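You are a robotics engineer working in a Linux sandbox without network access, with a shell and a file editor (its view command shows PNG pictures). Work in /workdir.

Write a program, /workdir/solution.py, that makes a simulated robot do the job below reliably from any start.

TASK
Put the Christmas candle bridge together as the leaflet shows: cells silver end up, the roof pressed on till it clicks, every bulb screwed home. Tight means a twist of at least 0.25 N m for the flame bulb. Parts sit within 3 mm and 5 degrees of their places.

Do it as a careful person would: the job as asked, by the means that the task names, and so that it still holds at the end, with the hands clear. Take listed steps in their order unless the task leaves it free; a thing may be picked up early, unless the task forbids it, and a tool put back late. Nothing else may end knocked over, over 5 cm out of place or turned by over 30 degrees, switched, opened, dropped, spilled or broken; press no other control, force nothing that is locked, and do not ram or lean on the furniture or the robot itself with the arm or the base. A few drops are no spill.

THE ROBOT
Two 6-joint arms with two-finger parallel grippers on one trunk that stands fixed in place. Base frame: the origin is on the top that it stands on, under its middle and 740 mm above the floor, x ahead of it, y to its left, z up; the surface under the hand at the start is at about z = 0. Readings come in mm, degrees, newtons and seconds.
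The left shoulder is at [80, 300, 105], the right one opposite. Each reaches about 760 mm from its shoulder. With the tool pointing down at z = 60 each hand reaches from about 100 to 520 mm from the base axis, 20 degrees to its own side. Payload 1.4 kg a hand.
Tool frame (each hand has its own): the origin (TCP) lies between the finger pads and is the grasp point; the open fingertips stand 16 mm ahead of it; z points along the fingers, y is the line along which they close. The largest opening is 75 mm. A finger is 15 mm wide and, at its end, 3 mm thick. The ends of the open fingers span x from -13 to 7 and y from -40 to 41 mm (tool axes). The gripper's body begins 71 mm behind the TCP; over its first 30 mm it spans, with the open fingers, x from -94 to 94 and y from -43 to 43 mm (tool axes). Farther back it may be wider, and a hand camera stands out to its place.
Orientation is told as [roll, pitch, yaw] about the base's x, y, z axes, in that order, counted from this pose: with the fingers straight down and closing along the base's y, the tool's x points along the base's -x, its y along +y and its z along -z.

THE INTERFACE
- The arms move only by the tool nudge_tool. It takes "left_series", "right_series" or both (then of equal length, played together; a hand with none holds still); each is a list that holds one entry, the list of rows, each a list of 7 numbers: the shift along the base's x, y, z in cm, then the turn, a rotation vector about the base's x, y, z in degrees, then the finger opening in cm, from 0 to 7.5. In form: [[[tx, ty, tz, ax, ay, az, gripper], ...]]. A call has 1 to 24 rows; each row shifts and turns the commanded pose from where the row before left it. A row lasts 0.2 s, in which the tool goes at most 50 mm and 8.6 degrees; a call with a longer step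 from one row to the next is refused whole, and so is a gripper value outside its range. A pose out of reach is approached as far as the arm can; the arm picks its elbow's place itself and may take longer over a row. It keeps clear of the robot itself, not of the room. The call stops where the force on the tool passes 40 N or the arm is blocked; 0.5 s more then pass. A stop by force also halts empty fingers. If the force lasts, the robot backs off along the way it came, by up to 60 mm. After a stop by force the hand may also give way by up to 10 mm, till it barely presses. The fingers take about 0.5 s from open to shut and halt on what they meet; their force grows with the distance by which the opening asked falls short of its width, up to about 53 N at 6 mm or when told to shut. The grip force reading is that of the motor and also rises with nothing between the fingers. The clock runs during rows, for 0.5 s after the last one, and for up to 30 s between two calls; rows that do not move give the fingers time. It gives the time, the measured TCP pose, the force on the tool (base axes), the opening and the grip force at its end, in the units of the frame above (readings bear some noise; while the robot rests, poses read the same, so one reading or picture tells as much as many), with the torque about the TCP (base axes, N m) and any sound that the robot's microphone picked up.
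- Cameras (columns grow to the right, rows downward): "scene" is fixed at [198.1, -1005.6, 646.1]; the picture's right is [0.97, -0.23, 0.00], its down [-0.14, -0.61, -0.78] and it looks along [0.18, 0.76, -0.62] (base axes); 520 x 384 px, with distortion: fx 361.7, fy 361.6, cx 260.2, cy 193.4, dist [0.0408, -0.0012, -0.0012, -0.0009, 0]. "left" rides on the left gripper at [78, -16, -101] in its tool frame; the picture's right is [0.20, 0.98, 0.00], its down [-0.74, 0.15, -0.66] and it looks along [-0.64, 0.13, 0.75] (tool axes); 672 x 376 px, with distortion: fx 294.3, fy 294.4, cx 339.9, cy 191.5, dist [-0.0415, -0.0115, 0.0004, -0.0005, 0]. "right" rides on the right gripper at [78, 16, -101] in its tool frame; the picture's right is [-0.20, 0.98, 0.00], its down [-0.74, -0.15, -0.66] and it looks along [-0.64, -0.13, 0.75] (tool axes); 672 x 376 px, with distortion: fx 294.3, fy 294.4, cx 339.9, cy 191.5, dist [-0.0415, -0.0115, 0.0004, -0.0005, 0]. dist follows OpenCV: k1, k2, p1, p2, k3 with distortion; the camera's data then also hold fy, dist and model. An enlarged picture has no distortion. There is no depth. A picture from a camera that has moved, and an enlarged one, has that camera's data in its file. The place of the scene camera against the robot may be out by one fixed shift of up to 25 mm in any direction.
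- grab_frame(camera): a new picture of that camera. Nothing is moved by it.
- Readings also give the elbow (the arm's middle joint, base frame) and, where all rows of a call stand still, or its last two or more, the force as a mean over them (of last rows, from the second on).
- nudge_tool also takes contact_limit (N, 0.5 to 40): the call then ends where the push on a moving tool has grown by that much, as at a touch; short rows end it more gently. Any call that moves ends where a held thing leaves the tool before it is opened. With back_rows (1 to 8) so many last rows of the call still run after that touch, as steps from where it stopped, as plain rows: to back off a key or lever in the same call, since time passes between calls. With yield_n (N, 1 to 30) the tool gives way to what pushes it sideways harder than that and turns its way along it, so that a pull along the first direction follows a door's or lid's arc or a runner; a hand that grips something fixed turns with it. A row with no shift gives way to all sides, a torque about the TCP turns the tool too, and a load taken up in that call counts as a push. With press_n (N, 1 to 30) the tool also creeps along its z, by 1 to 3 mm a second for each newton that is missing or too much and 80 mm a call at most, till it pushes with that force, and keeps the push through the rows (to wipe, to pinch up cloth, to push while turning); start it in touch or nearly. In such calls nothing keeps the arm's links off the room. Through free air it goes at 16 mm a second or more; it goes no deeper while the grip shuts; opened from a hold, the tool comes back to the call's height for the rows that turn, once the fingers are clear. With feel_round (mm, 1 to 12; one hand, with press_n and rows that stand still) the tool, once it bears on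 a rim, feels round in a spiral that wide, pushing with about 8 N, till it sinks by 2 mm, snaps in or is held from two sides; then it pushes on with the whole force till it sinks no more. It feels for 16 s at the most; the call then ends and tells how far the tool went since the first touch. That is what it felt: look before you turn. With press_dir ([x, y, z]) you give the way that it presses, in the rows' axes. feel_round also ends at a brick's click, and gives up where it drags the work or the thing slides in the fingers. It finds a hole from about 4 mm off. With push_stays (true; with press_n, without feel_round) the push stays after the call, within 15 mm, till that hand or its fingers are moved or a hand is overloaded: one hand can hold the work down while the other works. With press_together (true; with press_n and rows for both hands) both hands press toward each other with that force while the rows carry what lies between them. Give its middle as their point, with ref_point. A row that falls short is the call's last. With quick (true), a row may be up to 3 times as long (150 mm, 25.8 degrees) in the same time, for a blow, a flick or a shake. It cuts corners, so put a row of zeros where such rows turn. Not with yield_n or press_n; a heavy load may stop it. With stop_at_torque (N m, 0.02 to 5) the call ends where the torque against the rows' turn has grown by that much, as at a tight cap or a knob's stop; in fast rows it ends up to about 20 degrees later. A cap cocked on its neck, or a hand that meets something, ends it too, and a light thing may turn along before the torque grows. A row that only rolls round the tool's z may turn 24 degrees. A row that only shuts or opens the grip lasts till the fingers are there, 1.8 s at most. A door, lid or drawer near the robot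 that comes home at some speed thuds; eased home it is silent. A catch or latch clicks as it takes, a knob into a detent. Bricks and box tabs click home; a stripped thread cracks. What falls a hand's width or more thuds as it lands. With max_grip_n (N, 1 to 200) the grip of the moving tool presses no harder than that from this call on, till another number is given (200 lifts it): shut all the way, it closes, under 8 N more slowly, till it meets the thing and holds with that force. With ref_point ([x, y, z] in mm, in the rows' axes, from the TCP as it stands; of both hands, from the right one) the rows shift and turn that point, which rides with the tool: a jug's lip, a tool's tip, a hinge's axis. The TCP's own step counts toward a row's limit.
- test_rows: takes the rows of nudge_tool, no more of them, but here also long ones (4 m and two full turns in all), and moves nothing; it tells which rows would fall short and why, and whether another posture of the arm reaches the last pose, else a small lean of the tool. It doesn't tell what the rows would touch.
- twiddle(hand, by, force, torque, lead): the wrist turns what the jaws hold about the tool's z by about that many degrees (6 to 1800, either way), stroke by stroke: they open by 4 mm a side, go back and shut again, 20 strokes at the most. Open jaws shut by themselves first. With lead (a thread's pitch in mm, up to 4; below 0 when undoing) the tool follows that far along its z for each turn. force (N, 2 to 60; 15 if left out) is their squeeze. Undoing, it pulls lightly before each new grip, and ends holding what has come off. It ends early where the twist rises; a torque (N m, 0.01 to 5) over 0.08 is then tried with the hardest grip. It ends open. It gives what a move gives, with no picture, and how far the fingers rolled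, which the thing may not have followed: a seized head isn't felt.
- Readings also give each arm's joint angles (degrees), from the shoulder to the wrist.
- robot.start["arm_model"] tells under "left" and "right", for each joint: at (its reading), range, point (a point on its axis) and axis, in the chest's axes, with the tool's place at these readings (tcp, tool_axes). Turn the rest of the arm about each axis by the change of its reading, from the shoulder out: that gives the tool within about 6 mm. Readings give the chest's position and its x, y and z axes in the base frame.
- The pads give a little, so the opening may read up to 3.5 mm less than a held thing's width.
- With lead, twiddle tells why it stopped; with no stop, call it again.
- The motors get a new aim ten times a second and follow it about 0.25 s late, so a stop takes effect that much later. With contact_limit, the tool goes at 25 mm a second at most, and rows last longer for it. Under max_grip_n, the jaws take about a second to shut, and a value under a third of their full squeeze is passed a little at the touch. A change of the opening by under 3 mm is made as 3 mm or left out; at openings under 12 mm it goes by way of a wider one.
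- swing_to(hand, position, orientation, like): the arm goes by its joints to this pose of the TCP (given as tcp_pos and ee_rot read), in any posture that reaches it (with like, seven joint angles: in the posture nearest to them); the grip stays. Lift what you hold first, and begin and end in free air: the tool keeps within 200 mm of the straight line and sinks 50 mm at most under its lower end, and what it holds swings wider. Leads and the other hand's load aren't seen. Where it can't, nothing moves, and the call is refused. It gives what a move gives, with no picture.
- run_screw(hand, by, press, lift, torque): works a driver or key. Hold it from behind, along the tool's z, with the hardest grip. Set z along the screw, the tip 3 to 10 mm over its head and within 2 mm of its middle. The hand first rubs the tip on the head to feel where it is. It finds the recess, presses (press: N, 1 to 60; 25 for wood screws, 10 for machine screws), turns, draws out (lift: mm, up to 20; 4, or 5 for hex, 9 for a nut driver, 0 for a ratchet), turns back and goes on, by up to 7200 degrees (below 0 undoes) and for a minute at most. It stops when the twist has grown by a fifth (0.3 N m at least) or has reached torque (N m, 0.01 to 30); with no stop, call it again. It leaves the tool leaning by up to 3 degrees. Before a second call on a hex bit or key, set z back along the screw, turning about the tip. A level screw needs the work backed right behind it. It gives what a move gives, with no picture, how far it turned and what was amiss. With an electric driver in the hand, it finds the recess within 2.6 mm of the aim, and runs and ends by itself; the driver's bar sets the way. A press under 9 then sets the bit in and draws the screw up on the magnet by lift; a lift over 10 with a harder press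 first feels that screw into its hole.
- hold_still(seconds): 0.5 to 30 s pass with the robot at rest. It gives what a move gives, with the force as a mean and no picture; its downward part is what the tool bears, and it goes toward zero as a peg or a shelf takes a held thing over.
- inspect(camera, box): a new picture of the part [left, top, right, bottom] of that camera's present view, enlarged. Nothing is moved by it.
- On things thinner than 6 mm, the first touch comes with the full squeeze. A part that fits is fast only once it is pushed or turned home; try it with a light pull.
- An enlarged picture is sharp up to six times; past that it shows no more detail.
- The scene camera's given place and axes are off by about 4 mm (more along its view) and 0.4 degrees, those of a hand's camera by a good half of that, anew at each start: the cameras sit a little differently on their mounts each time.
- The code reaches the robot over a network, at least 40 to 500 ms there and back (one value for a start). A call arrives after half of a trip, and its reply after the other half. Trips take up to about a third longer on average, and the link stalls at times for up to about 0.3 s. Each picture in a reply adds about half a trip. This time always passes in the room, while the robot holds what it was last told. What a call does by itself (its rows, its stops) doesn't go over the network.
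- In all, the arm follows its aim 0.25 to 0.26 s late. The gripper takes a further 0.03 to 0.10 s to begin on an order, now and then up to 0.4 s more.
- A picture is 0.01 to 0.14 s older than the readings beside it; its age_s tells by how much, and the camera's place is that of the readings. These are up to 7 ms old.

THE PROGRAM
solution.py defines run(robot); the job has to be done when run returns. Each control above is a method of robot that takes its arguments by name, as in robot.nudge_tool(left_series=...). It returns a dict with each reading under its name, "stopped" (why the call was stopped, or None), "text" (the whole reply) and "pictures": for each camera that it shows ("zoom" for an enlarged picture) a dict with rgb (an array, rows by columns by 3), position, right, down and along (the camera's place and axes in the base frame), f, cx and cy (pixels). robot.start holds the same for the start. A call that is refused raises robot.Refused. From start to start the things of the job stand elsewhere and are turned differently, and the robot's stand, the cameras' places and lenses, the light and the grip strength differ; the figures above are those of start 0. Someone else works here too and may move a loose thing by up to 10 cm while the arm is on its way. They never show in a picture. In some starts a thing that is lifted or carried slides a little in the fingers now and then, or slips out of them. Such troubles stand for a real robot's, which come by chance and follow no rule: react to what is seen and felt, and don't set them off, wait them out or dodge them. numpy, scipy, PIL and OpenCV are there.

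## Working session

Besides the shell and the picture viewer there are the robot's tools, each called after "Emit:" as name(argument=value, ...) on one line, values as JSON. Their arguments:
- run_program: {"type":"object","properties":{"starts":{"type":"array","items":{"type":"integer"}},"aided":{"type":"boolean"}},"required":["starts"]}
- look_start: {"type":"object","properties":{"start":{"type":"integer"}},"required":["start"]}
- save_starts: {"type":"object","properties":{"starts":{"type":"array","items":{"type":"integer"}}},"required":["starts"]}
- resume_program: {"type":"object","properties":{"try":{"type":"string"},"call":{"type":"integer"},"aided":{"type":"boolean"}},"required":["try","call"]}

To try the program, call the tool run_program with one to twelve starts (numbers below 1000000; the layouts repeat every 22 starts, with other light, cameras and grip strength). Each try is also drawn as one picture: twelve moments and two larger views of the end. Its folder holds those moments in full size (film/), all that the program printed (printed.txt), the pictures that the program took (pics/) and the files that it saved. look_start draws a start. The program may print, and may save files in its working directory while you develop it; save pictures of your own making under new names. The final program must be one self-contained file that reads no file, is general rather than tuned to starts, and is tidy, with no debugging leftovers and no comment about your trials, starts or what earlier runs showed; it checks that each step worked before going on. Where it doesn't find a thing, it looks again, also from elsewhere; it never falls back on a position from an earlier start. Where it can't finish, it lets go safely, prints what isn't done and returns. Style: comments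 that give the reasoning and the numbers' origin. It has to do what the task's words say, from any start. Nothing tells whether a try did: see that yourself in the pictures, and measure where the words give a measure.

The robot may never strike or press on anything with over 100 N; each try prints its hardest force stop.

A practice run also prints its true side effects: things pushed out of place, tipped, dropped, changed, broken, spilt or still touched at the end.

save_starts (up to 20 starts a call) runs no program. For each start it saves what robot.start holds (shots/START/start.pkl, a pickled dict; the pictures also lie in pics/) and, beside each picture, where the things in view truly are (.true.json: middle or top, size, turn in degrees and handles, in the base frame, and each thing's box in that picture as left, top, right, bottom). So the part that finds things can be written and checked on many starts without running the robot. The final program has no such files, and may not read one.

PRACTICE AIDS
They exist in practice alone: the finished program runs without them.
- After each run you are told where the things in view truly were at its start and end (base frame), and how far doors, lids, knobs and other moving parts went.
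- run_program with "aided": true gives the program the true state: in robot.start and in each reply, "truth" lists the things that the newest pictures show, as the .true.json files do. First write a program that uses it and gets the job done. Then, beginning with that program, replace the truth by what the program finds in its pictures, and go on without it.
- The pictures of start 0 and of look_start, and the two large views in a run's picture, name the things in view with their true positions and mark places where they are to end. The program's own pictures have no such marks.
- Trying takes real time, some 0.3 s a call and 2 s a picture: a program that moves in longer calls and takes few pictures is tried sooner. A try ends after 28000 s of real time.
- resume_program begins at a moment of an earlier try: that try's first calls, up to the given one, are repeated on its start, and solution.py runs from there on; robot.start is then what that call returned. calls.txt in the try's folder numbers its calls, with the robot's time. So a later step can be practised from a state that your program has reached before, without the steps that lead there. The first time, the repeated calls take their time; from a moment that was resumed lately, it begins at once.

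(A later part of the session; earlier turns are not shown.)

```bash
cd /workdir; cat src/e_room.py src/f_move.py
```

```text
# ---------------------------------------------------------------- keeping clear

def balls_between(a, b, radius, count):
    return np.c_[np.linspace(a, b, count), np.full(count, radius)]


def hand_balls(sign, opening):
    """The gripper as balls (x, y, z, radius) in the tool's axes; small and close at the tips, where room is tight."""
    balls = []
    for z, count in ((14.5, 3), (8, 3), (1, 4), (-6, 5), (-13, 5), (-22, 5), (-33, 4), (-45, 4), (-58, 4)):
        r = np.interp(-z, -FINGER[:, 0], FINGER[:, 4]) / 2
        far = max(-7 - 0.8 * (16 - z), -30) - 1.3 * max(-13 - z, 0)
        for y in (opening / 2 + r, -opening / 2 - r):
            balls.append(balls_between((7 - r, y, z), (far + r, y, z), r, count))
    for x in (-78, -52, -26, -2):
        balls.append(balls_between((x, -30, -85), (x, 30, -85), 15, 4))
    balls.append(balls_between((-44, 0, -112), (-44, 0, -166), 38, 3))
    balls.append(balls_between((5, 6 * sign, -115), (66, 14 * sign, -112), 10, 4))
    balls.append([(84, 16 * sign, -108, 18)])
    return np.vstack(balls)


def arm_balls(points, axes):
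    """Upper arm, forearm and wrist as balls; the forearm leaves the elbow 60 mm to one side."""
    _, shoulder, elbow, wrist, centre, _ = np.moveaxis(points, -2, 0)
    along, across = unit(wrist - elbow), cross(unit(wrist - elbow), axes[..., 2, :])
    bend = elbow + 14.3 * along + 58.3 * across
    spans = ((shoulder, elbow, (0.5, 0.67, 0.83, 1)), (bend, wrist, (0, 0.17, 0.33, 0.5, 0.67, 0.83, 1)), (wrist, centre, (0.5,)),
             (centre, centre + 45 * cross(unit(centre - wrist), axes[..., 3, :]), (1,)))
    X = np.stack([a + s * (b - a) for a, b, shares in spans for s in shares], -2)
    return X, np.array([44.0, 44, 44, 52, 48] + [40] * 8)


class Obstacles:
    """Prisms with rounded edges, each given as (T, half sizes, radius)."""

    def __init__(self, prisms):
        self.prisms = []
        for T, half, radius in prisms:
            extent = np.abs(T[:3, :3]) @ (half + (radius, radius, 0))
            self.prisms.append((inv(T), half, radius, T[:3, 3] - extent, T[:3, 3] + extent))

    def distances(self, X, radii, far=30.0):
        """For each set of balls in the stack X, how far it is from each prism, counted up to `far`."""
        sets, radii = len(X), np.tile(radii, len(X))
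        X = X.reshape(-1, 3)
        found = np.full((sets, len(self.prisms)), far)
        low, high = X.T - radii - far, X.T + radii + far
        all_low, all_high = low.min(1), high.max(1)
        for k, (M, half, radius, lo, hi) in enumerate(self.prisms):
            if (all_low > hi).any() or (all_high < lo).any():
                continue
            near = np.flatnonzero((low[2] < hi[2]) & (low[0] < hi[0]) & (high[0] > lo[0]) & (low[1] < hi[1]) & (high[1] > lo[1]))
            out = np.abs(apply(M, X[near])) - half
            side, end = np.hypot(np.maximum(out[:, 0], 0), np.maximum(out[:, 1], 0)) - radius, out[:, 2]
            d = np.full(len(X), far)
            d[near] = np.hypot(np.maximum(side, 0), np.maximum(end, 0)) + np.minimum(np.maximum(side, end), 0) - radii[near]
            found[:, k] = d.reshape(sets, -1).min(1)
        return found


class Room(Obstacles):
    """What one arm has to keep clear of. Its hand also stays above the height `floor`."""
    # The robot refuses to bring a hand, as its readings have it, into this space round the arms' feet; mapped with test_rows.
    GUARDED = Obstacles([(pose((60, y, 0)), np.array(half), radius) for y in (-300, 300)
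                         for half, radius in (((3, 71, 57), 39.0), ((0, 0, 142), 56.0))])

    def __init__(self, arm, prisms, floor=0.0):
        super().__init__(prisms)
        self.arm, self.floor = arm, floor

    def clearances(self, Q, balls):
        """For each posture, how far the arm and the balls on its tool are from each prism, from the robot, and last from the floor.

        What is far from the fingertips is less exactly known and modelled, so it is counted up to 5 mm larger."""
        eye, points, axes = self.arm.links(Q)
        X = apply(eye @ self.arm.tcp, balls[:, :3])
        radii = balls[:, 3] + np.clip((-balls[:, 2] - 20) / 15, 0, 5)
        links, thick = arm_balls(points, axes)
        own = np.linalg.norm(X[:, ::4, None] - links[:, None, :4], axis=-1) - radii[::4, None] - thick[:4] - 24
        guarded = self.GUARDED.distances(apply(self.arm.forward(Q), balls[:, :3]), radii).min(1)
        return np.c_[self.distances(np.concatenate([X, links], 1), np.r_[radii, thick]), own.min((1, 2)), guarded,
                     (links[..., 2] - thick).min(1), (X[..., 2] - radii).min(1) - self.floor]

    def clearance(self, Q, balls):
        return self.clearances(Q, balls).min(1) if len(Q) else np.zeros(0)


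LEVERS = np.array([450.0, 450, 350, 260, 210, 130])  # about how far the hand's outermost part goes for a radian


def length(dq):
    return np.linalg.norm(dq * LEVERS, axis=-1)


def find_route(room, start, goal, balls, rng, margin=14.0):
    """Corners of a free way in joint space, or None. Two trees grow toward each other, then corners are cut."""
    ends = np.array([start, goal])
    tight = room.clearances(ends, balls) - 1  # what is close at either end may be left or neared along a slope

    def free_share(a, b):
        count = int(length(b - a) / 9) + 2
        Q = np.linspace(a, b, count)
        need = np.minimum((tight + 0.12 * length(Q[:, None] - ends)[..., None]).min(1), margin)
        hit = np.flatnonzero((room.clearances(Q, balls) < need).any(1))
        return 1.0 if len(hit) == 0 else max(hit[0] - 2, 0) / count

    def grow(tree, toward, most):
        k = int(np.argmin(length(np.array([q for q, _ in tree]) - toward)))
        a = tree[k][0]
        b = a + (toward - a) * min(1.0, most / max(length(toward - a), 1e-6))
        share = free_share(a, b)
        if share > 0:
            tree.append((a + share * (b - a), k))
        return share

    def branch(tree):
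        k, way = len(tree) - 1, []
        while k is not None:
            way.append(tree[k][0])
            k = tree[k][1]
        return way

    if free_share(start, goal) == 1:
        return [start, goal]
    trees, limits = ([(start, None)], [(goal, None)]), room.arm.limits + np.radians([4, -4])
    for turn in range(700):
        mine, other = trees[turn % 2], trees[1 - turn % 2]
        # Samples lie between the ends, with the arm drawn back and up, and spread wider as the search goes on.
        sample = start + rng.random(6) * (goal - start) - rng.random() * np.radians([0, 30, 10, 0, 0, 0])
        sample = np.clip(sample + rng.normal(size=6) * (0.15 + turn / 400), *limits.T)
        if grow(mine, sample, 250) > 0 and grow(other, mine[-1][0], 9e3) == 1:
            break
    else:
        return None
    way = branch(trees[0])[::-1] + branch(trees[1])[1:]
    for _ in range(25):
        i, j = np.sort(rng.choice(len(way) - 1, 2))
        a, b = (way[k] + rng.random() * (way[k + 1] - way[k]) for k in (i, j))
        if i < j and free_share(a, b) == 1:
            way = way[:i + 1] + [a, b] + way[j + 1:]
    corners, i = [start], 0
    while i < len(way) - 1:
        i = next(j for j in range(len(way) - 1, i, -1) if j == i + 1 or free_share(way[i], way[j]) == 1)
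        corners.append(way[i])
    return corners


# ---------------------------------------------------------------- moving an arm

class Trouble(Exception):
    """A step did not work; the job looks at where things are now and goes on from there."""


class Hand(Arm):
    """An arm that moves. Its angles q are those of the links: the motors' readings with the gears' play taken out."""
    # Both measured by stepping each joint to and fro: a motor stays this far behind its aim, and a link behind its motor.
    STICK = np.radians([0.04, 0.2, 0.17, 0.39, 0.35, 0.35])
    PLAY = np.radians([0.13, 0.13, 0.13, 0.09, 0.09, 0.1])

    def __init__(self, robot, hand, belief):
        super().__init__(robot.start, hand)
        self.robot, self.belief, self.reply = robot, belief, robot.start
        belief.add(self, np.diag(self.DOUBT ** 2))
        self.aim, self.motors, self.flank = read_pose(robot.start, hand), self.q, np.zeros(6)
        self.opening, self.load, self.parking, self.adrift, self.heard = 75.0, None, None, False, ""
        self.first_picture = Picture(robot.start["pictures"][hand])
        self.mount = pose((78.2, 16.2 * self.sign, -100.6), self.camera[:3, :3])  # as the pictures' data have it
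        self.bias = (self.aim @ self.mount - self.first_picture.given)[:3, 3]

    def reading(self, name):
        return np.array(self.reply[f"{self.hand}_{name}"], float)

    def lens(self, pic=None, opening=None):
        """A picture told where it was taken from and where the fingers are in it; or a stand-in, to see what one would show."""
        pic = pic or self.first_picture
        pic.T = self.eye()
        own = fingers(self.reading("finger_gap") if opening is None else opening) + CARRIAGE
        pic.covered = pic.grown(pic.paint(pic.blank(), own, self.tool()), 2)
        return pic

    def play(self, q, flank):
        """A link lags the way its motor last went, unless its weight holds it against one flank."""
        return self.PLAY * np.clip(self.terms(q)[3] / 0.15 - flank, -1, 1)

    def send(self, aims, still=2, **options):
        """Play one row for each aim, then rows at rest. Returns why the arm stopped, or None."""
        steps = [gap(A, B) for A, B in zip([self.aim] + aims, aims)] + [np.zeros(6)] * still
        rows = [[*(s[:3] / 10), *np.degrees(s[3:]), float(self.opening) / 10] for s in steps]
        for i in range(0, len(rows), 24):
            self.reply = self.robot.nudge_tool(**{self.hand + "_series": [rows[i:i + 24]]}, **options)
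            stop = self.note(aims[i:i + 24])
            if stop:
                return stop
        return None

    def note(self, aims):
        """Take in the reply to a move. After a stop, or a row that fell short, the next rows count from where the tool is."""
        self.heard += str(self.reply.get("heard") or "")
        stop = self.reply["stopped"] or ("out of reach" if "out of reach" in self.reply["text"] else None)
        if stop:
            self.reply = self.robot.hold_still(seconds=0.7)  # such a reply comes while the arm still moves
            aims, self.aim, self.adrift = [], read_pose(self.reply, self.hand), True
        motors = self.inverse(read_pose(self.reply, self.hand))
        way = [motors]
        if aims:
            self.aim = aims[-1]
            way = self.inverse(np.array(aims))
            way = way + (motors - way[-1]) * np.linspace(0, 1, len(way) + 1)[1:, None]
        for q in way:
            self.flank = np.clip(self.flank + (q - self.motors) / self.PLAY, -1, 1)
            self.motors = q
        self.belief.arrive(self, motors + self.play(motors, self.flank))
        return stop

    def note_picture(self, pic):
        """Now and then an arm creeps on by a millimetre or two after its move; a picture tells the readings of its own moment."""
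        self.motors = self.inverse(shifted(pic.given, self.bias) @ inv(self.mount))
        self.belief.arrive(self, self.motors + self.play(self.motors, self.flank))

    def aims_for(self, Q):
        """The poses to command so that the links pass through Q: each joint is led by what friction and play take."""
        lead = np.clip((self.inverse(self.aim) - self.motors) / self.STICK, -1, 1)
        flank, last, aims = self.flank, self.q, []
        for q in Q:
            lead = np.clip(lead + (q - last) / (0.15 * DEG), -1, 1)
            flank = np.clip(flank + (q - last) / (0.15 * DEG), -1, 1)
            aims.append(self.forward(np.clip(q - self.play(q, flank) + lead * self.STICK, *self.limits.T)))
            last = q
        return aims

    def follow(self, Q, speed=45.0, still=2, **options):
        """Go along the postures Q at `speed` mm a row at most, easing in and out of the corners. This ends within about 2 mm."""
        way = np.vstack([self.q, Q])
        way = way[np.r_[True, length(np.diff(way, axis=0)) > 1e-6]]
        if len(way) < 2:
            return None
        at = np.r_[0, np.cumsum(length(np.diff(way, axis=0)))]
        heads = unit(np.diff(way, axis=0) * LEVERS)
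        corners = at[np.r_[True, (heads[1:] * heads[:-1]).sum(1) < 0.94, True]]
        fine = np.linspace(0, at[-1], int(at[-1] / 4) + 3)
        T = self.forward(np.array([np.interp(fine, at, x) for x in way.T]).T)
        shift = np.linalg.norm(np.diff(T[:, :3, 3], axis=0), axis=1)
        turn = np.linalg.norm(np.diff(T[:, :3, :3], axis=0), axis=(1, 2)) / math.sqrt(2)
        eased = np.sqrt(15 ** 2 + 50 * np.abs(fine[1:, None] - corners).min(1))
        # A row may be 50 mm and 8.6 degrees; the rest is left for the lead against friction.
        rows = np.r_[0, np.cumsum(np.max([shift / min(speed, 42), turn / (6.5 * DEG), np.diff(fine) / eased], 0))]
        marks = np.interp(np.linspace(0, rows[-1], math.ceil(rows[-1]) + 1)[1:], rows, fine)
        aims = self.aims_for(np.array([np.interp(marks, at, x) for x in way.T]).T)
        stop = self.send(in_short_steps(self.aim, aims), still, **options)
        if still and not stop:
            # The robot does not tell where a press left its aim; where a free move ends shows it.
            astray = gap(T[-1], self.forward(self.q))
            if norm(astray[:3]) > (20 if self.adrift else 7) or norm(astray[3:]) > 3 * DEG:
                self.aim, self.adrift = moved(self.aim, astray), True
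                return "it ended far from its aim"
            self.aim, self.adrift = shifted(self.aim, astray[:3] * (1.0 if self.adrift else 0.25)), False
        return stop

    def line(self, start, goal, step=6.0):
        """The postures along a straight way of the tool, without its beginning."""
        move = gap(start, goal)
        count = math.ceil(max(norm(move[:3]) / step, norm(move[3:]) / (3 * DEG), 1))
        return self.solve(np.array([moved(start, move * s) for s in np.arange(1, count + 1) / count]))

    def turn_joints(self, dq):
        """Add a small turn of the joints to the aim as it is. Calls that may yield run more smoothly, and scatter half as much."""
        T = self.forward(np.linspace(self.motors, self.motors + dq, int(length(dq) / 5) + 2))
        stop = self.send([moved(self.aim, gap(T[0], row)) for row in T[1:]], yield_n=30)
        if stop:
            raise Trouble(f"the {self.hand} hand was stopped: {stop}")

    def shift(self, X, d):
        """Shift the point X, which rides with the tool, by d. The wrist rests: it sticks for 3 mm whenever it turns back."""
        _, points, axes = self.links(self.q)
        self.turn_joints(np.r_[np.linalg.solve(cross(axes[:3], X - points[:3]).T, d), 0, 0, 0])

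    def settle(self, goal, within):
        """Shift until the point between the pads is where the goal puts it. A miss that stays means that it has met something."""
        for most in (15, 6, 4, 3.5):
            now = self.tool()[:3, 3]
            if norm(goal[:3, 3] - now) < within:
                break
            if norm(goal[:3, 3] - now) > most:
                raise Trouble(f"the {self.hand} hand does not get to its place")
            self.shift(now, goal[:3, 3] - now)

    def swing(self, T, height):
        """The shoulder's turn that lifts the pose T by this height, and where that leaves it.

        The work is about level with the shoulder, so this is nearly straight up, and no other joint's sticking bends the way."""
        _, points, axes = self.links(self.q)
        turn = height / cross(axes[1], T[:3, 3] - points[1])[2]
        return turn * np.eye(6)[1], turned(T, axes[1] * turn, points[1])

    def downward(self):
        """Straight down, as the readings have it."""
        return (self.forward(self.q)[:3, :3] @ self.tool()[:3, :3].T @ -EZ).tolist()

    def press(self, force, rows=4):
        """Creep down, by about a third of a millimetre for each row and newton, until the tool pushes with this force."""
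        way, before = np.array(self.downward()), read_pose(self.reply, self.hand)
        self.reply = self.robot.nudge_tool(**{self.hand + "_series": [[[0] * 6 + [self.opening / 10]] * rows]},
                                           press_n=force, press_dir=way.tolist())
        went = gap(before, read_pose(self.reply, self.hand))[:3] @ way
        self.note([shifted(self.aim, way * (went + force / 4 * (not self.adrift)))])
        self.adrift = True
        return went

    def lean_on(self, depth):
        """Put the aim so much lower: the soft arm then pushes on what it holds with about a newton for each millimetre."""
        self.send([shifted(self.aim, depth * np.array(self.downward()))], 0)

    def twist(self, X, turn):
        """Turn about the upright through X. Returns the torque against the turn."""
        start = self.tool()
        shares = np.linspace(0, 1, math.ceil(abs(turn) / (7 * DEG)) + 1)
        T = self.forward(self.solve(np.array([turned(start, EZ * turn * s, X) for s in shares])))
        if np.isnan(T).any():
            raise Trouble("the turn is out of reach")
        stop = self.send([moved(self.aim, gap(T[0], row)) for row in T[1:]])
        if stop:
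            raise Trouble(f"the {self.hand} hand was stopped: {stop}")
        return -np.sign(turn) * self.reading("ft_torque")[2]

    def set_opening(self, opening, force=200, rows=3):
        self.opening = opening
        self.send([], rows, max_grip_n=force)

    def balls(self, opening=None):
        """The hand and its load as balls in the tool's axes."""
        balls = hand_balls(self.sign, self.reading("finger_gap") if opening is None else opening)
        return balls if self.load is None else np.vstack([balls, self.load.kind.balls_at(self.load.grip)])

    def prisms(self, q):
        """This arm in the posture q, as an obstacle to the other."""
        eye, points, axes = self.links(q)
        links = [(pose(c), np.array([0, 0, 44.0]), 44.0) for c in arm_balls(points, axes)[0]]
        return links + [(eye @ self.tcp @ T, half, r) for T, half, r in (slab((-94, -62, -200), (100, 62, -50)),
                                                                       slab((-60, -50, -50), (30, 50, 30)))]


def in_short_steps(start, aims):
    """The same aims, with more put between wherever a step would be too long for one row."""
    short = []
    for aim in aims:
        step = gap(start, aim)
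        count = int(max(norm(step[:3]) / 49, norm(step[3:]) / (8.4 * DEG))) + 1
        short += [moved(start, step * k / count) for k in range(1, count)] + [aim]
        start = aim
    return short
```

```bash
cd /workdir; cat src/i_plan.py src/j_hand.py
```

```text
# ---------------------------------------------------------------- choosing how to take a part, and where to bring it

class Hold:
    """The ways to take a kind of part across one width, as poses of the tool in the part's axes.

    Each row brings a point of the pads to the part's axis, `height` above its foot; each column is that row on the part
    turned so that it looks the same. `liked` is the lean against the axis at which the hand's camera sees both the
    part's foot and where it goes; a hold without one only serves to move the part on the table."""

    def __init__(self, width, height, rows, force, liked=None, turns=36, cost=0.0):
        self.width, self.point, self.force, self.liked, self.cost = width, height * EZ, force, liked, cost
        self.grips = np.array([pose(self.point, R) @ pose(-np.array(pad, float)) for R, pad in rows])
        self.turns = pose(R=rot(np.outer(np.arange(turns) * 2 * math.pi / turns, EZ)))

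    def tools(self, T, grips=None):
        """The tool's poses for the part at T, or at each of a stack of poses."""
        return T[..., None, None, :, :] @ self.turns @ (self.grips if grips is None else grips)[:, None]

    def awkwardness(self, grips):
        if self.liked is None:
            return np.full(len(grips), np.inf)
        return np.minimum(((np.arctan2(-grips[:, 2, 0], -grips[:, 2, 2]) / DEG - self.liked) / 25) ** 2, 5)


def from_above(pad, side=0.0):
    return [(tool_axes(side * DEG, lean * DEG), pad) for lean in np.arange(-30, 51, 5.0)]


def round_about(radius):
    """Rows at all leans, each as deep as lets the fingertip's corners stay 3.2 mm above the table that the part lies on."""
    rows = []
    for lean in np.arange(-140, 141, 5.0):
        lying_lean = abs(abs(lean) - 90) * DEG * (abs(lean) >= 40)
        beyond = (radius - 3.2 - 6 * math.sin(lying_lean)) / math.cos(lying_lean)
        rows.append((tool_axes(0.0, lean * DEG), (0.5, 0, 16 - max(beyond, 3))))
    return rows


END_TO_END = [(rot(EX * side * math.pi / 2) @ rot(EZ * askew * DEG), (x, 0, 12)) for side in (-1, 1)
              for x, askew in ((-3.5, 0), (0, 0), (4, 0), (0, -8), (0, 8))]
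# A bulb that lies against something leaves a gap beside its tip; the hand may come off centre, to fit a finger in there.
BY_THE_TIP = [(R, (x, y, z)) for R, (x, _, z) in round_about(10.3) if abs(R[2, 2]) < 0.6 for y in (-3.5, 0, 3.5)]
HOLDS = {CELL: [Hold(14, 43, round_about(7), 25, 15), Hold(50, 25, END_TO_END, 10, turns=72, cost=3)],
         ROOF: [Hold(42.4, 16, from_above((0, 0, 8), 90), 30, 0, turns=2), Hold(68.4, 19, from_above((0, 0, 8)), 30, 15, turns=2, cost=3)],
         DISH: [Hold(41.8, 9, from_above((1, 0, 12.5)), 20, 20)],
         SLEEVE: [Hold(21.6, 45, round_about(10.8), 15, 35), Hold(61.5, 31, END_TO_END, 10, turns=72, cost=3)],
         BULB: [Hold(20.6, 24, round_about(10.3), 20, 50), Hold(54, 27, END_TO_END, 8, turns=72, cost=3),
                Hold(15, 43, BY_THE_TIP, 10, cost=3)]}
SCREWING = Hold(20.6, 24, [(tool_axes(0.0, lean * DEG), (0.5, 0, 9)) for lean in np.arange(0, 46, 5.0)], 34)
RISE = 35.0  # the hand comes straight down from this high, and leaves so


class Goal:
    """A part's place in the bridge's axes; `depth` is how far it slides onto or into its seat."""

    def __init__(self, name, kind, at, depth):
        self.name, self.kind, self.place, self.depth = name, kind, pose(at), depth
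        self.rise = max(depth + 10, RISE)


# In the leaflet's order; the low posts come before the high ones, so that the hand never reaches past a taller candle.
GOALS = ([Goal(f"cell {k + 1}", CELL, hole - 33.8 * EZ, 33.8) for k, hole in enumerate(CELL_HOLES)]
         + [Goal("the roof", ROOF, COTTAGE + (LIP - 5.8) * EZ, 5.8)]
         + [Goal(f"{kind.name} {k + 1}", kind, STEPS[k] + z * EZ, depth)
            for kind, z, depth in ((DISH, 0, POST), (SLEEVE, 3, POST - 3), (BULB, POST - 9, 9)) for k in (0, 4, 1, 3, 2)])


class Planner(Crew):
    """Weighs holds and ways by one cost: 0 is easy, about 10 is barely possible."""
    DETOUR = 3.0  # what it costs to put a part down and take it again

    def effort(self, hand, tools, rise, opening, room=None):
        """The cost of bringing the tool straight down to each of these poses, from joints near their ends and from tight spots."""
        cost = np.full(tools.shape[:-2], np.inf)
        slant = np.abs(tools[..., 2, 1])
        which = np.nonzero((slant < 0.36) & (tools[..., 2, 2] < 0.3))
        Q = hand.solve(shifted(tools[which], np.linspace(0, rise, 3)[:, None, None] * EZ))
        leeway = hand.leeway(Q).min(0) / DEG
        ok = leeway > 2.5
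        which, Q = tuple(i[ok] for i in which), Q[:, ok]
        cost[which] = (np.maximum(14 - leeway[ok], 0) / 6) ** 2 + (slant[which] / 0.12) ** 2
        if ok.any():
            checked = Q if room else Q[:1]
            clear = (room or Room(hand, [])).clearances(checked.reshape(-1, 6), hand_balls(hand.sign, opening))
            clear = clear.reshape(len(checked), ok.sum(), -1).min(0)
            tight = np.maximum(np.r_[np.full(clear.shape[1] - 1, 9.0), 3.0] - clear, 0)
            cost[which] += np.where(clear.min(1) > 0.8, ((tight / 4.5) ** 2).sum(1), np.inf)
        return cost

    def fitting(self, hand, hold, goal, grips=None):
        """The cost of fitting the part with each hold, and the tool's poses at the end of it."""
        grips = hold.grips if grips is None else grips
        tools = hold.tools(self.bridge.T @ goal.place, grips)
        return self.effort(hand, tools, goal.rise, hold.width + 8, self.room(hand)) + hold.awkwardness(grips)[:, None], tools

    def poses_of(self, thing, hold, skew=0.0):
        """The poses that a loose part may be taken to have, with its x axis down if it lies.

        With a skew, they are turned on the table: closing fingers turn a light part until it lies along them."""
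        T, kind = thing.T, thing.kind
        if kind is not ROOF and T[2, 2] < 0.995:
            T = T @ pose(R=rot(EZ * math.atan2(-T[2, 1], -T[2, 0])))
        T = shifted(T, -min(lowest(kind, T), 0) * EZ)
        poses = [T]
        if kind is SLEEVE and T[2, 2] < 0.5:
            poses.append(turned(T, T[:3, 0] * math.pi, apply(T, kind.centre)))
        if skew:
            poses = [turned(T, EZ * skew * side, apply(T, hold.point)) for T in poses for side in (-1, 1)
                     if hold.liked is not None and (kind is ROOF or T[2, 2] < 0.5)]
        return np.array(poses).reshape(-1, 4, 4)

    def blockers(self, thing):
        """The loose parts that lie on this one or lean over it."""
        balls = thing.kind.balls_at(thing.T)
        X = balls[:, :3] + np.array([10, 20, 35])[:, None, None] * EZ
        middle = apply(thing.T, thing.kind.centre)
        return [t for kind in PARTS for t in self.loose(kind) if t is not thing and apply(t.T, kind.centre)[2] > middle[2] + 3
                and Obstacles([(t.T @ T, half, r) for T, half, r in kind.prisms]).distances(X, balls[:, 3]).min() < -2.5]

    def free_poses(self, kind, rests, count=90):
        """Ways for a part to lie on bare table in one of these rests, 45 mm from everything else."""
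        X = self.grid[np.min([np.linalg.norm(self.grid - hand.foot, axis=1) for hand in self.hands], 0) < 480]
        X = X[(np.abs(apply(inv(self.site), X)[:, :2] - TABLE.mean(0)) < np.ptp(TABLE, axis=0) / 2 - 70).all(1)]
        free = self.room(self.hands[0]).distances(X[:, None], np.zeros(1), 90).min(1)
        X, free = X[free > 45], free[free > 45]
        # Where both arms reach, a part can change hands; such spots are few, so they are drawn more often.
        odds = (free / 90) ** 2 * (1 + 12 * (np.max([np.linalg.norm(X - hand.foot, axis=1) for hand in self.hands], 0) < 520))
        poses = []
        for x, y, _ in self.rng.choice(X, count, p=odds / odds.sum()):
            rest = rests[self.rng.integers(len(rests))]
            poses.append(on_table(x, y, self.rng.uniform(0, 2 * math.pi)) @ shifted(rest, -apply(rest, kind.centre) * (1, 1, 0)))
        return np.array(poses)

    def way_stations(self, goal, keep=10):
        """Free poses on the table from which the goal can be served at once, and what that costs."""
        poses = self.free_poses(goal.kind, [rest for rest, _ in goal.kind.rests])
        fittings = [(hand, hold, self.fitting(hand, hold, goal)[0].min(1) + hold.cost) for hand in self.hands for hold in HOLDS[goal.kind]]

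        def onward(poses, checked):
            costs = [np.full(len(poses), np.inf)]
            for hand, hold, fitting in fittings:
                rows = fitting < fitting.min() + 4
                if rows.any():
                    tools = hold.tools(poses, hold.grips[rows])[:, :, ::1 + 2 * (goal.kind is DISH)]
                    effort = self.effort(hand, tools, RISE, hold.width + 12, self.room(hand) if checked else None)
                    costs.append((effort.min(2) + fitting[rows]).min(1))
            return np.min(costs, 0)

        rough = onward(poses, False)
        poses = poses[rough < min(rough.min() + 3, 30)][:3 * keep]
        return poses, onward(poses, True)

    def laying(self, hand, hold, stations, grips):
        """The cost of going on by way of each station with each hold, and the tool's poses there."""
        poses, onward = stations
        tools = hold.tools(poses, grips)
        effort = self.effort(hand, shifted(tools, 2.5 * EZ), RISE, hold.width + 10, self.room(hand))  # it may drop the last bit
        return effort + onward[:, None, None] + self.DETOUR, tools

    def takings(self, things, afterwards, skew=0.0):
        """The best way to take one of the things: (cost, hand, thing, hold, the part's pose and the tool's in the thing's axes).

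        afterwards(hand, hold, rows) gives the cost of going on with each of these rows of the hold."""
        best = (np.inf,)
        for hand in self.hands:
            for hold in HOLDS[things[0].kind]:
                found = []
                for thing in things:
                    poses = self.poses_of(thing, hold, skew)
                    tools = hold.tools(poses)
                    opening = min(hold.width + 12 + 25 * skew, 75)
                    found.append((thing, poses, tools, self.effort(hand, tools, RISE, opening, self.room(hand, [thing]))))
                rows = np.any([np.isfinite(effort).any((0, 2)) for *_, effort in found], 0)
                later = np.full(len(rows), np.inf)
                if rows.any():
                    later[rows] = afterwards(hand, hold, rows)
                for thing, poses, tools, effort in found:
                    cost = effort + later[:, None] + hold.cost + (skew / (12 * DEG)) ** 2 + 0.3 * (hand in self.parked)
                    cost += thing.failures * self.rng.uniform(1, 4, cost.shape)  # so that what failed is tried another way
                    if cost.size and cost.min() < best[0]:
                        k = np.unravel_index(cost.argmin(), cost.shape)
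                        best = (cost[k], hand, thing, hold, inv(thing.T) @ poses[k[0]], inv(thing.T) @ tools[k])
        return best

    def choose(self, things, goal, at_once=True):
        """The best way to take one of the things for this goal, at once or by way of the table; and the stations weighed."""
        best, stations = (np.inf,), None
        if at_once:
            best = self.takings(things, lambda hand, hold, rows: self.fitting(hand, hold, goal, hold.grips[rows])[0].min(1))
        for skew in np.radians([0, 12, 22, 32]):
            if best[0] < self.DETOUR + 2 + (skew / (12 * DEG)) ** 2:
                break
            stations = stations or self.way_stations(goal)
            other = self.takings(things, lambda hand, hold, rows: self.laying(hand, hold, stations, hold.grips[rows])[0]
                                 .min((0, 2), initial=np.inf), skew)
            best = min(best, other, key=lambda plan: plan[0])
        return best, stations

    def strokes(self, bulb, rise):
        """How to turn a bulb that stands in its socket: the hand, the row of SCREWING, its first column and the stroke's angle.

        Over the higher posts the fingers cannot point straight down, so the leaning hand goes round the bulb."""
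        best = (np.inf,)
        for hand in self.hands:
            effort = worst = self.effort(hand, SCREWING.tools(self.where(bulb)), rise, SCREWING.width + 10, self.room(hand, [bulb]))
            for count in range(1, 16):
                worst = np.maximum(worst, np.roll(effort, count, 1))
                cost = 0.5 * worst + 40 / count + 0.3 * np.arange(len(effort))[:, None] + (hand in self.parked)
                cost += bulb.failures * self.rng.random(cost.shape)
                if cost.min() < best[0]:
                    best = (cost.min(), hand, *np.unravel_index(cost.argmin(), cost.shape), count * 10 * DEG)
        if len(best) == 1:
            raise Trouble("neither hand can turn the bulb")
        return best[1:]


# ---------------------------------------------------------------- taking a part and putting it down

def in_axes(cov, R):
    """The covariance of a pose, told in axes in which its present axes are R."""
    B = np.kron(np.eye(2), R)
    return B @ cov @ B.T


def sliding(thing, shift, turn):
    """The covariance of a held part's pose after it has slid and turned between the pads by about so much."""
    arm = -thing.grip[:3, :3] @ thing.hold.point
    turns = np.array([EX * 0.3, EY, EZ * 0.3]) * turn * DEG
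    if thing.kind is not ROOF:
        turns = turns - np.outer(turns @ thing.grip[:3, 2], thing.grip[:3, 2])
    steps = np.vstack([np.c_[np.diag([shift, 0.4 * shift, shift]), np.zeros((3, 3))], np.c_[cross(turns, arm), turns]])
    return steps.T @ steps + spread(0.01, 0.01)


class Handler(Planner):
    """Takes parts, watches them in the hand, and lets them go."""
    SHORT = 7.0  # a long move dips by some millimetres before it ends, so it stops this far above anything that it could catch on

    def straight(self, hand, *goals):
        """Move the tool along straight lines through these poses."""
        Q = np.vstack([hand.line(a, b) for a, b in zip((hand.tool(), *goals), goals)])
        if hand.leeway(Q).min() < min(hand.leeway(hand.q), 0):
            raise Trouble("the way is out of reach")
        self.parked.discard(hand)
        stop = hand.follow(Q, 30)
        if stop:
            raise Trouble(f"the {hand.hand} hand was stopped: {stop}")

    def lift(self, hand, height=RISE):
        """Go straight up by this much, or as far as the joints allow."""
        Q = hand.line(hand.tool(), shifted(hand.tool(), height * EZ), 3)
        Q = Q[np.cumprod(hand.leeway(Q) > min(hand.leeway(hand.q), 0.7 * DEG)) > 0]
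        if len(Q):
            hand.follow(Q, 30)

    def close_up(self, hand, thing):
        return self.enlarged(hand, apply(self.where(thing), thing.kind.centre), thing.kind.radius + 6)

    def peer(self, hand, thing):
        """Look closely at a loose thing. True if it is there."""
        return bool(self.track(hand, self.close_up(hand, thing), thing))

    def holds(self, hand, hold):
        """Whether the fingers stand as far apart as on a part; the pads give by up to 3.5 mm."""
        return -5 < hand.reading("finger_gap") - hold.width < 3

    def without_bridge(self, pic):
        """The picture with the edges of the bridge and its parts struck out, lest a held part's edges be fitted to them."""
        view = copy.copy(pic)
        view.covered = pic.covered.copy()
        radius = max(2, round(0.6 * pic.scale(pic.T[:3, 3] + 150 * pic.T[:3, 2])))
        for thing in [self.bridge, *self.placed()]:
            for u, v in edge_points(pic, thing.kind.on_bridge, self.where(thing), self.others(pic, thing), radius)[1]:
                cv2.circle(view.covered, (round(u), round(v)), radius, 1, -1)
        return view

    def watch(self, hand, pic):
        """Fit the part in the hand; it is taken to have slid only if the picture bears that out clearly. True if it was found."""
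        thing, tool, pic = hand.load, hand.tool(), self.without_bridge(pic)
        best = None
        # The two edges of a rim are easily taken for each other, so the fit is also begun again from tipped poses.
        for shift, turn, tip, enough in ((0.15, 0.4, 0, 1), (2.5, 6, 0, 1), (6, 16, 0, 0.8), (2.5, 6, 4, 0.9), (2.5, 6, -4, 0.9)):
            if best is None or best[0].share < enough:
                S = in_axes(thing.grip_doubt + sliding(thing, shift, turn), tool[:3, :3])
                if tip:
                    near = apply(best[0].T, thing.kind.centre) + tool[:3, 0] * thing.hold.width / 2
                    fit = self.fit(pic, thing, S, turned(best[0].T, tool[:3, 1] * tip * DEG, near), widest=5)
                else:
                    fit = self.fit(pic, thing, S)
                if best is None or fit.share > best[0].share + 0.08 and fit.hits > best[0].hits + 5:
                    best = fit, S
        fit, S = best
        if fit.hits < 12 or fit.share < 0.55:
            return False
        thing.grip = inv(tool) @ fit.T
        thing.grip_doubt = in_axes(np.linalg.inv(np.linalg.inv(S) + fit.info), tool[:3, :3].T)
        return True

    def check_load(self, hand):
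        if hand.reading("finger_gap") < 3:
            raise Trouble(f"the {hand.load.kind.name} has left the fingers")

    def take(self, hand, thing, hold, part, tool):
        """Pick a thing up; `part` and `tool` are the poses, in its axes, that it and the tool have once the fingers are shut."""
        self.use(hand)
        skew = angle(part[:3, 2] * np.sign(part[2, 2]), EZ) if thing.kind is not ROOF else abs(yaw_of(part))
        hand.opening = min(hold.width + 12 + 25 * skew, 75)
        before = thing.T
        self.go(hand, hand.solve(shifted(before @ tool, RISE * EZ)))
        seen = thing in self.look(hand)
        if thing not in self.things or not (self.peer(hand, thing) or seen) or norm(gap(before, thing.T)[:3]) > 8:
            raise Trouble(f"the {thing.kind.name} is not where it was")
        above, near, around = (shifted(thing.T @ tool, z * EZ) for z in (RISE, self.SHORT, 1))
        if not self.room(hand, [thing]).clearance(hand.line(above, around), hand.balls()).min() > -0.3:
            raise Trouble(f"the way down to the {thing.kind.name} is not free")
        self.straight(hand, above, near)
        self.peer(hand, thing)
        hand.settle(thing.T @ tool, 1.2)
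        hand.set_opening(0, hold.force)
        if not self.holds(hand, hold):
            self.belief.loosen(thing, 0.02 * first_doubt(thing.kind, thing.T))
            raise Trouble(f"the fingers did not close on the {thing.kind.name}")
        grip = inv(hand.tool()) @ thing.T @ part
        # The pads bring the part to their middle and turn it until it lies along them.
        point = apply(grip, hold.point)
        if hold.liked is not None:
            line = grip[:3, :3] @ (inv(part) @ tool)[:3, 1] if thing.kind is ROOF else EY - grip[:3, 2] * grip[1, 2]
            grip = turned(grip, rotvec(turn_between(unit(line), EY)), point)
        self.belief.remove(thing)
        thing.holder, thing.hold, thing.grip, hand.load = hand, hold, shifted(grip, -point[1] * EY), thing
        thing.grip_doubt = sliding(thing, 1.0, 3)
        self.lift(hand)
        self.check_load(hand)
        if not self.watch(hand, self.close_up(hand, thing)):
            raise Trouble(f"the {thing.kind.name} does not sit in the fingers as it should")

    def set_free(self, thing, T, shift, turn):
        """The thing is loose again, at about T."""
        if thing.holder:
            thing.holder.load = None
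        thing.T, thing.holder, thing.place, thing.misses = T, None, None, 0
        self.belief.add(thing, spread(shift, (turn, turn, turn if thing.kind is ROOF else 0.01), T[:3, :3]))

    def lay(self, hand, tool):
        """Put the part down on the table, where the tool has about this pose."""
        thing = hand.load
        self.go(hand, hand.solve(shifted(tool, RISE * EZ)))
        self.check_load(hand)
        self.look(hand)
        margin = self.SHORT if self.watch(hand, self.close_up(hand, thing)) else 20
        balls = thing.kind.balls_at(tool @ thing.grip)
        if self.room(hand).distances(balls[None, :, :3], balls[:, 3]).min() < 5:
            raise Trouble("the spot is no longer free")
        balls = hand_balls(hand.sign, thing.hold.width)
        low = min(lowest(thing.kind, tool @ thing.grip), (apply(tool, balls[:, :3])[:, 2] - balls[:, 3]).min())
        self.straight(hand, shifted(tool, (margin - low) * EZ))
        hand.press(3, int(margin))
        hand.set_opening(min(hand.reading("finger_gap") + 11, 75))
        self.set_free(thing, self.where(thing), 2.5, 4)
        self.lift(hand)
        self.look(hand)

    def put_aside(self, hand):
        """Put the part down on any free spot: in one of its rests if the hand can do that, else tilted as it is."""
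        thing = hand.load
        T = self.where(thing)
        for drop in (0, 0, 5, 10, 20):
            poses = self.free_poses(thing.kind, [rest for rest, _ in thing.kind.rests] + [shifted(T, -lowest(thing.kind, T) * EZ)])
            tilted = np.min([np.abs(poses[:, 2, 2] - rest[2, 2]) for rest, _ in thing.kind.rests], 0) > 1e-6
            far = np.linalg.norm(poses[:, :3, 3] - T[:3, 3], axis=1) / 300
            cost, tools = self.laying(hand, thing.hold, (shifted(poses, drop * EZ), far + 8 * tilted), inv(thing.grip)[None])
            if cost.min() < np.inf:
                return self.lay(hand, tools[np.unravel_index(cost.argmin(), cost.shape)])
        raise Trouble(f"there is no spot for the {thing.kind.name}")
```

```bash
cd /workdir; cat src/k_fit.py src/l_job.py src/z_run.txt
```

```text
# ---------------------------------------------------------------- fitting a part to the bridge

class Fitter(Handler):
    """Parts have 0.7 mm of play and a move scatters by half of that, so each is lined up by sight and set down softly."""
    HOVER = 3.5
    TIGHT = 0.4  # N m: the 0.25 asked for, and what the reading may be off by

    def __init__(self, robot):
        super().__init__(robot)
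        self.parts = {}  # for each goal, the thing that has been left on or in its seat

    def offset(self, hand, goal):
        """The held part's pose in the axes of its place."""
        return inv(self.bridge.T @ goal.place) @ self.where(hand.load)

    def engaged(self, hand, goal):
        """Whether the held part is some way onto or into its seat."""
        x, y, z = self.offset(hand, goal)[:3, 3]
        return math.hypot(x, y) < 5 and z < goal.depth - 2.8

    def jolt(self):
        """The bridge stands loose, so a touch may have moved it a little."""
        self.belief.loosen(self.bridge, spread((0.7, 0.7, 0), (0, 0, 0.2)))

    def view(self, hand, X, size):
        """An enlarged picture round the points X, fitted to the bridge, so that the arm's errors drop out of what it shows."""
        for again in (False, True):
            pic = self.enlarged(hand, X, size)
            H, S = self.belief.seen_from(hand, self.bridge)
            fit = self.fit(pic, self.bridge, S)
            if fit.hits >= 10 and fit.share >= 0.55:
                self.belief.absorb(H, S, gap(self.bridge.T, fit.T), fit.info)
                pic.T = hand.eye()
                break
            if fit.total < 60:  # too little of it shows to tell
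                break
            if not again:
                self.belief.loosen(self.bridge, spread((4, 4, 0), (0, 0, 1)))
                if self.bridge not in self.look(hand):
                    raise Trouble("the bridge is not where it was")
        return pic

    def sight(self, hand, goal):
        """Measure the held part and its seat in one picture. True if the part was found."""
        thing = hand.load
        self.check_load(hand)
        X = [apply(self.bridge.T @ goal.place, goal.depth * EZ), apply(self.where(thing), thing.kind.centre)]
        return self.watch(hand, self.view(hand, X, thing.kind.radius + 2))

    def approach(self, hand, goal):
        """Bring the part over its seat; if it has slid in the fingers on the way, the hand takes another posture."""
        thing = hand.load
        for _ in range(3):
            grip = thing.grip
            cost, tools = self.fitting(hand, thing.hold, goal, inv(grip)[None])
            if not cost.min() < 40:
                break
            self.go(hand, hand.solve(shifted(tools[0, cost[0].argmin()], goal.rise * EZ)))
            self.check_load(hand)
            bridge = self.bridge.T
            self.look(hand)
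            if not self.sight(hand, goal):
                break
            slid, pushed = gap(grip, thing.grip), gap(bridge, self.bridge.T)
            if norm(slid[:3]) < 3 and norm(slid[3:]) < 4 * DEG and norm(pushed[:3]) < 8:
                return
        raise Trouble(f"the {thing.kind.name} cannot be fitted as it is held")

    def line_up(self, hand, goal, bias):
        """Bring the part just above its seat: upright, and so that the shoulder's turn lands it within half a millimetre.

        It is taken to be `bias` away from where it looks to be. Returns its pose."""
        for k in range(9):
            T = shifted(self.where(hand.load), bias)
            mouth = self.bridge.T @ goal.place @ pose(goal.depth * EZ)
            period = math.pi if goal.kind is ROOF else 1e-6
            mouth = mouth @ pose(R=rot(EZ * period * round(yaw_of(inv(mouth) @ T) / period)))
            height = T[2, 3] - mouth[2, 3]
            landing, hover = gap(hand.swing(T, -height)[1], mouth), hand.swing(mouth, self.HOVER)[1]
            upright = norm(landing[3:]) < (1.8 + 0.3 * k) * DEG
            if k == 8 or upright and norm(landing[:2]) < 0.45 + 0.05 * k and 0.5 < height < 2 * self.HOVER:
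                return T
            if not upright or norm(gap(T, hover)[:3]) > 10:
                self.straight(hand, hand.swing(mouth, self.SHORT + 1)[1] @ inv(T) @ hand.tool())
            else:
                hand.shift(T[:3, 3], gap(T, hover)[:3])
            self.sight(hand, goal)

    def lower(self, hand, goal, T):
        """Swing the part down from its pose T until it is 4 mm past the seat's mouth, or the hand feels it stand on something.

        Returns how far down it was told to go."""
        free, told = hand.reading("ft_force")[2], 0.0
        for drop in (T[2, 3] - apply(self.bridge.T @ goal.place, goal.depth * EZ)[2] + 2.5, 2.5, 2.5):
            hand.turn_joints(hand.swing(T, -drop)[0])
            told += drop
            if self.offset(hand, goal)[2, 3] < goal.depth - 4 or hand.reading("ft_force")[2] > max(free, 0) + 4:
                break
        self.jolt()
        self.sight(hand, goal)
        return told

    def push(self, hand, goal, force):
        left = self.offset(hand, goal)[2, 3]
        hand.press(force, int(np.clip(3.5 * left / force + 4, 4, 24)))
        self.jolt()
        self.sight(hand, goal)

    def thread(self, hand, goal):
        """Bring the held part to its seat, and onto or into it. If it lands on the rim, it is tried again a little to one side."""
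        thing = hand.load
        self.approach(hand, goal)
        # The picture tells least about how far away things are, so the tries differ mostly in that.
        for away, aside in ((0, 0), (0, 0), (0.7, 0), (-0.7, 0), (0, 0.6), (0, -0.6), (1.4, 0), (-1.4, 0)):
            ray = unit((self.where(thing)[:3, 3] - hand.eye()[:3, 3]) * (1, 1, 0))
            told = self.lower(hand, goal, self.line_up(hand, goal, away * ray + aside * cross(EZ, ray)))
            if self.engaged(hand, goal) and goal.depth < 10:
                return
            if self.engaged(hand, goal):
                self.push(hand, goal, 8)
                if self.offset(hand, goal)[2, 3] < goal.depth - 7:
                    return
                self.lift(hand, 14)
            else:
                hand.turn_joints(hand.swing(self.where(thing), told + 2)[0])  # friction takes 2 mm at the turn
            self.sight(hand, goal)
        raise Trouble(f"the {thing.kind.name} does not go in")

    def push_home(self, hand, goal):
        """Push ever harder, up to what the firmest push fit takes, until the part is down or, for the roof, has clicked."""
        hardest = 0
        for force in (8, 14) + (20, 25, 30) * (goal.kind in (CELL, ROOF)):
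            if "snap" in hand.heard if goal.kind is ROOF else self.offset(hand, goal)[2, 3] < 1.8:
                break
            if force > 10:
                hand.set_opening(0, 2.2 * force)
            self.push(hand, goal, force)
            hardest = force
        if hardest > 10:
            hand.press(2)  # or the hand would sink as it opens

    def examine(self, hand, goal, heights):
        """Look for a part on or in the seat, near these heights over its place. Returns its pose in the place's axes, or None."""
        kind, seat = goal.kind, self.bridge.T @ goal.place
        pic = self.view(hand, apply(seat, kind.centre + np.outer([min(heights), max(heights)], EZ)), kind.radius + 14)
        things, self.things = self.things, [t for t in self.things if t is not self.parts[goal]]
        found, best = None, 0.55
        for height in heights:
            trial = Thing(kind, self.bridge.T @ goal.place @ pose(height * EZ))
            fit = self.fit(pic, trial, spread((0.7, 0.7, 2.5), (3, 3, 1)), pieces=kind.on_bridge)
            plain = fit.hits >= 40 and fit.share > 0.8
            if fit.share > best and (plain or fit.hits >= 20 and self.colours(pic, trial, fit.T)[0] > 0.5):
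                found, best = inv(self.bridge.T @ goal.place) @ fit.T, fit.share + 0.1
        self.things = things
        return found

    def let_go(self, hand, goal):
        """Leave the part at its seat, and see how it sits there: in its place, a bulb ready to be turned, or still loose.

        Before it is given up as gone, it is sought all along the seat and from other sides."""
        thing, height = hand.load, np.clip(self.offset(hand, goal)[2, 3], 0, goal.depth)
        self.parts[goal], thing.place, thing.holder, hand.load = thing, shifted(goal.place, height * EZ), None, None
        heights, found = [height] if goal.kind is BULB or height < 3 else [0, height], None
        hand.set_opening(min(thing.hold.width + 8, 75))
        self.lift(hand)
        for k in range(4):
            with contextlib.suppress(Trouble):
                if k > 1:
                    self.look_at(hand, apply(self.where(thing), goal.kind.centre))
                found = self.examine(hand, goal, np.arange(0, goal.depth + 3, 4.5) if k else heights)
            if found is not None:
                break
        if found is None:
            self.forget(self.parts.pop(goal))
        elif found[2, 3] < (6.5 if goal.kind is BULB else 2.6) and angle(found[:3, 2], EZ) < (10 if goal.kind is BULB else 5) * DEG:
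            thing.place = shifted(goal.place, found[2, 3] * EZ * (goal.kind is BULB))
        else:
            self.set_free(thing, self.bridge.T @ goal.place @ found, 1.5, 2)

    def seated(self, goal):
        return goal in self.parts and self.parts[goal].place is not None

    def screw(self, goal):
        """Turn a bulb that stands in its socket until it is tight.

        The torque is limited by the grip: the pads slip on the glass at about 0.017 N m for each newton."""
        bulb, rise = self.parts[goal], 22.0
        hand, row, column, stroke = self.strokes(bulb, rise)

        def around(turn=0.0):
            T = self.where(bulb)
            return turned(SCREWING.tools(T)[row, column], -EZ * turn, T[:3, 3])

        def gauge():
            self.jolt()
            found = self.examine(hand, goal, [(inv(goal.place) @ bulb.place)[2, 3]])
            if found is not None:
                bulb.place = shifted(goal.place, found[2, 3] * EZ)
            return (inv(goal.place) @ bulb.place)[2, 3]

        self.use(hand)
        hand.opening = 42
        self.go(hand, hand.solve(shifted(around(), rise * EZ)))
        self.look(hand)
        height = gauge()
        self.straight(hand, around())
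        force, running, turned_by = SCREWING.force, [0.05], 0.0
        while turned_by < 5 * 2 * math.pi:
            parts = 1 if height > 1.5 else math.ceil(stroke / (50 * DEG))  # near home it is felt more often
            hand.settle(around(), 1.4)
            hand.set_opening(0, force)
            if not self.holds(hand, SCREWING):
                raise Trouble("the fingers did not close on the bulb")
            axis, torques = apply(hand.tool() @ inv(SCREWING.grips[row]), 0 * EZ), []
            hand.lean_on(6)  # this makes the thread take, and holds the loose bridge down against the twist
            # The joints' friction is in the reading too; the free turns tell how much of it.
            while len(torques) < parts and sum(t > 0.15 for t in torques) < 2 and max(torques, default=0) <= self.TIGHT:
                torques.append(hand.twist(axis, -stroke / parts) - np.median(running))
            running += [t + np.median(running) for t in torques if t < 0.15]
            turn = stroke * len(torques) / parts
            turned_by += turn
            hand.lean_on(-6)
            hand.set_opening(SCREWING.width + 10)
            height = gauge()
            if max(torques) > self.TIGHT:
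                if height > 1.8:
                    raise Trouble("the bulb jams before it is home")
                hand.set_opening(42, rows=1)
                self.lift(hand)
                return
            force += 9 * (sum(t > 0.15 for t in torques) > 1)
            self.straight(hand, *(around(turn * s) for s in np.linspace(1, 0, 16)[1:]))
        raise Trouble("the bulb does not come tight")


# ---------------------------------------------------------------- the job

class Job(Fitter):
    """Works through the goals. Whatever goes wrong, it frees its hands, looks at how things stand, and goes on from there."""

    def __init__(self, robot):
        super().__init__(robot)
        self.done, self.wanted, self.dead_ends = [], None, 0

    def plan(self, goal):
        """What to take next and how: a part for this goal, or else one that lies on or close beside such a part."""
        if not self.loose(goal.kind):
            self.wants = np.ones(len(self.grid))
            self.search(most=25)
        things = [t for t in self.loose(goal.kind) if t is self.parts.get(goal)] or self.loose(goal.kind)
        free = [t for t in things if not self.blockers(t)]
        if free:
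            taking, stations = self.choose(free, goal)
            if taking[0] < np.inf:
                return taking[1:], stations

        def apart(other):
            return min(norm(apply(other.T, other.kind.centre) - apply(t.T, t.kind.centre)) for t in things)

        beside = sorted((t for kind in PARTS for t in self.loose(kind) if things and 0 < apart(t) < 80), key=apart)
        for other in [b for t in things for b in self.blockers(t)] + beside:
            if not self.blockers(other):
                taking, stations = self.choose([other], [g for g in GOALS if g.kind is other.kind][-1], at_once=False)
                if taking[0] < np.inf:
                    return taking[1:], stations
        self.dead_ends += 1
        raise Trouble(f"no {goal.kind.name} can be reached")

    def fetch(self, goal):
        """Take a part so that it can be fitted, by way of the table if need be. Returns the hand that holds it."""
        for _ in range(8):
            (hand, thing, hold, part, tool), stations = self.plan(goal)
            self.wanted = thing
            self.take(hand, thing, hold, part, tool)
            self.parts.pop(goal, None)
            grips = inv(thing.grip)[None]
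            at_once = self.fitting(hand, hold, goal, grips)[0].min() if thing.kind is goal.kind else np.inf
            if self.engaged(hand, goal) or stations is None and at_once < 10:
                return hand
            cost, tools = self.laying(hand, hold, stations or self.way_stations(goal), grips)
            if at_once < cost.min(initial=40):
                return hand
            if cost.min(initial=np.inf) < np.inf:
                self.lay(hand, tools[np.unravel_index(cost.argmin(), cost.shape)])
            else:
                self.put_aside(hand)
        raise Trouble(f"no good hold on a {goal.kind.name}")

    def attempt(self, goal):
        if not self.seated(goal):
            hand = self.fetch(goal)
            hand.heard = ""
            if not self.engaged(hand, goal):
                self.thread(hand, goal)
            if goal.kind is not BULB:
                self.push_home(hand, goal)
            self.let_go(hand, goal)
            if not self.seated(goal):
                raise Trouble("it does not sit in its place")
        if goal.kind is BULB:
            self.wanted = self.parts[goal]
            self.screw(goal)

    def free(self, hand, goal):
        """Bring a hand up out of the work, and put down what it holds. A part that has left it may have fallen into its seat."""
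        thing, opening = hand.load, hand.reading("finger_gap")
        if thing is None:
            if hand.opening == 0 and opening > 3:
                hand.set_opening(min(opening + 11, 75))
            self.lift(hand, RISE * (hand.tool()[2, 3] < 200))
            return
        x, y, z = self.offset(hand, goal)[:3, 3]
        at_seat = thing.kind is goal.kind and math.hypot(x, y) < 15
        if opening > 3:
            self.lift(hand, max(goal.rise - z, 10) if at_seat else RISE)
            self.put_aside(hand)
        elif at_seat:
            self.let_go(hand, goal)
        else:
            hand.load = None
            self.forget(thing)

    def recover(self, goal):
        """After a trouble. A part that has thwarted three tries is perhaps not what or where it seems, and is sought anew."""
        thing, self.wanted = self.wanted, None
        if thing:
            thing.failures += 1
        for hand in [h for h in self.hands if h not in self.parked]:
            spot = hand.tool()[:3, 3]
            self.free(hand, goal)
            if thing and thing.failures >= 3 and thing.place is None and thing not in self.parts.values():
                self.forget(thing)
            self.search(spot, least=1, most=6)

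    def achieve(self, goal):
        troubled, self.dead_ends = False, 0
        for _ in range(12):
            if self.dead_ends > 2:
                break
            try:
                if troubled:
                    self.recover(goal)
                self.attempt(goal)
                return True
            except (Trouble, self.robot.Refused) as why:
                print(f"{goal.name}: {why}")
                troubled = True
        return False

    def work(self):
        self.survey()
        for goal in GOALS:
            if not self.achieve(goal):
                break
            self.done.append(goal)

    def leave(self):
        """Put down whatever is held, and take the hands away."""
        for hand in self.hands:
            for _ in range(3):
                with contextlib.suppress(Trouble, self.robot.Refused):
                    if len(self.done) < len(GOALS) and self.grid is not None and hand not in self.parked:
                        self.free(hand, GOALS[len(self.done)])
                    if hand.parking is not None:
                        self.park(hand)
                    break


def run(robot):
    job = Job(robot)
    try:
        job.work()
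    except (Trouble, robot.Refused) as why:
        print(why)
    job.leave()
    left = [goal.name for goal in GOALS if goal not in job.done]
    print("Not done: " + ", ".join(left) if left else "The candle bridge is put together.")
```

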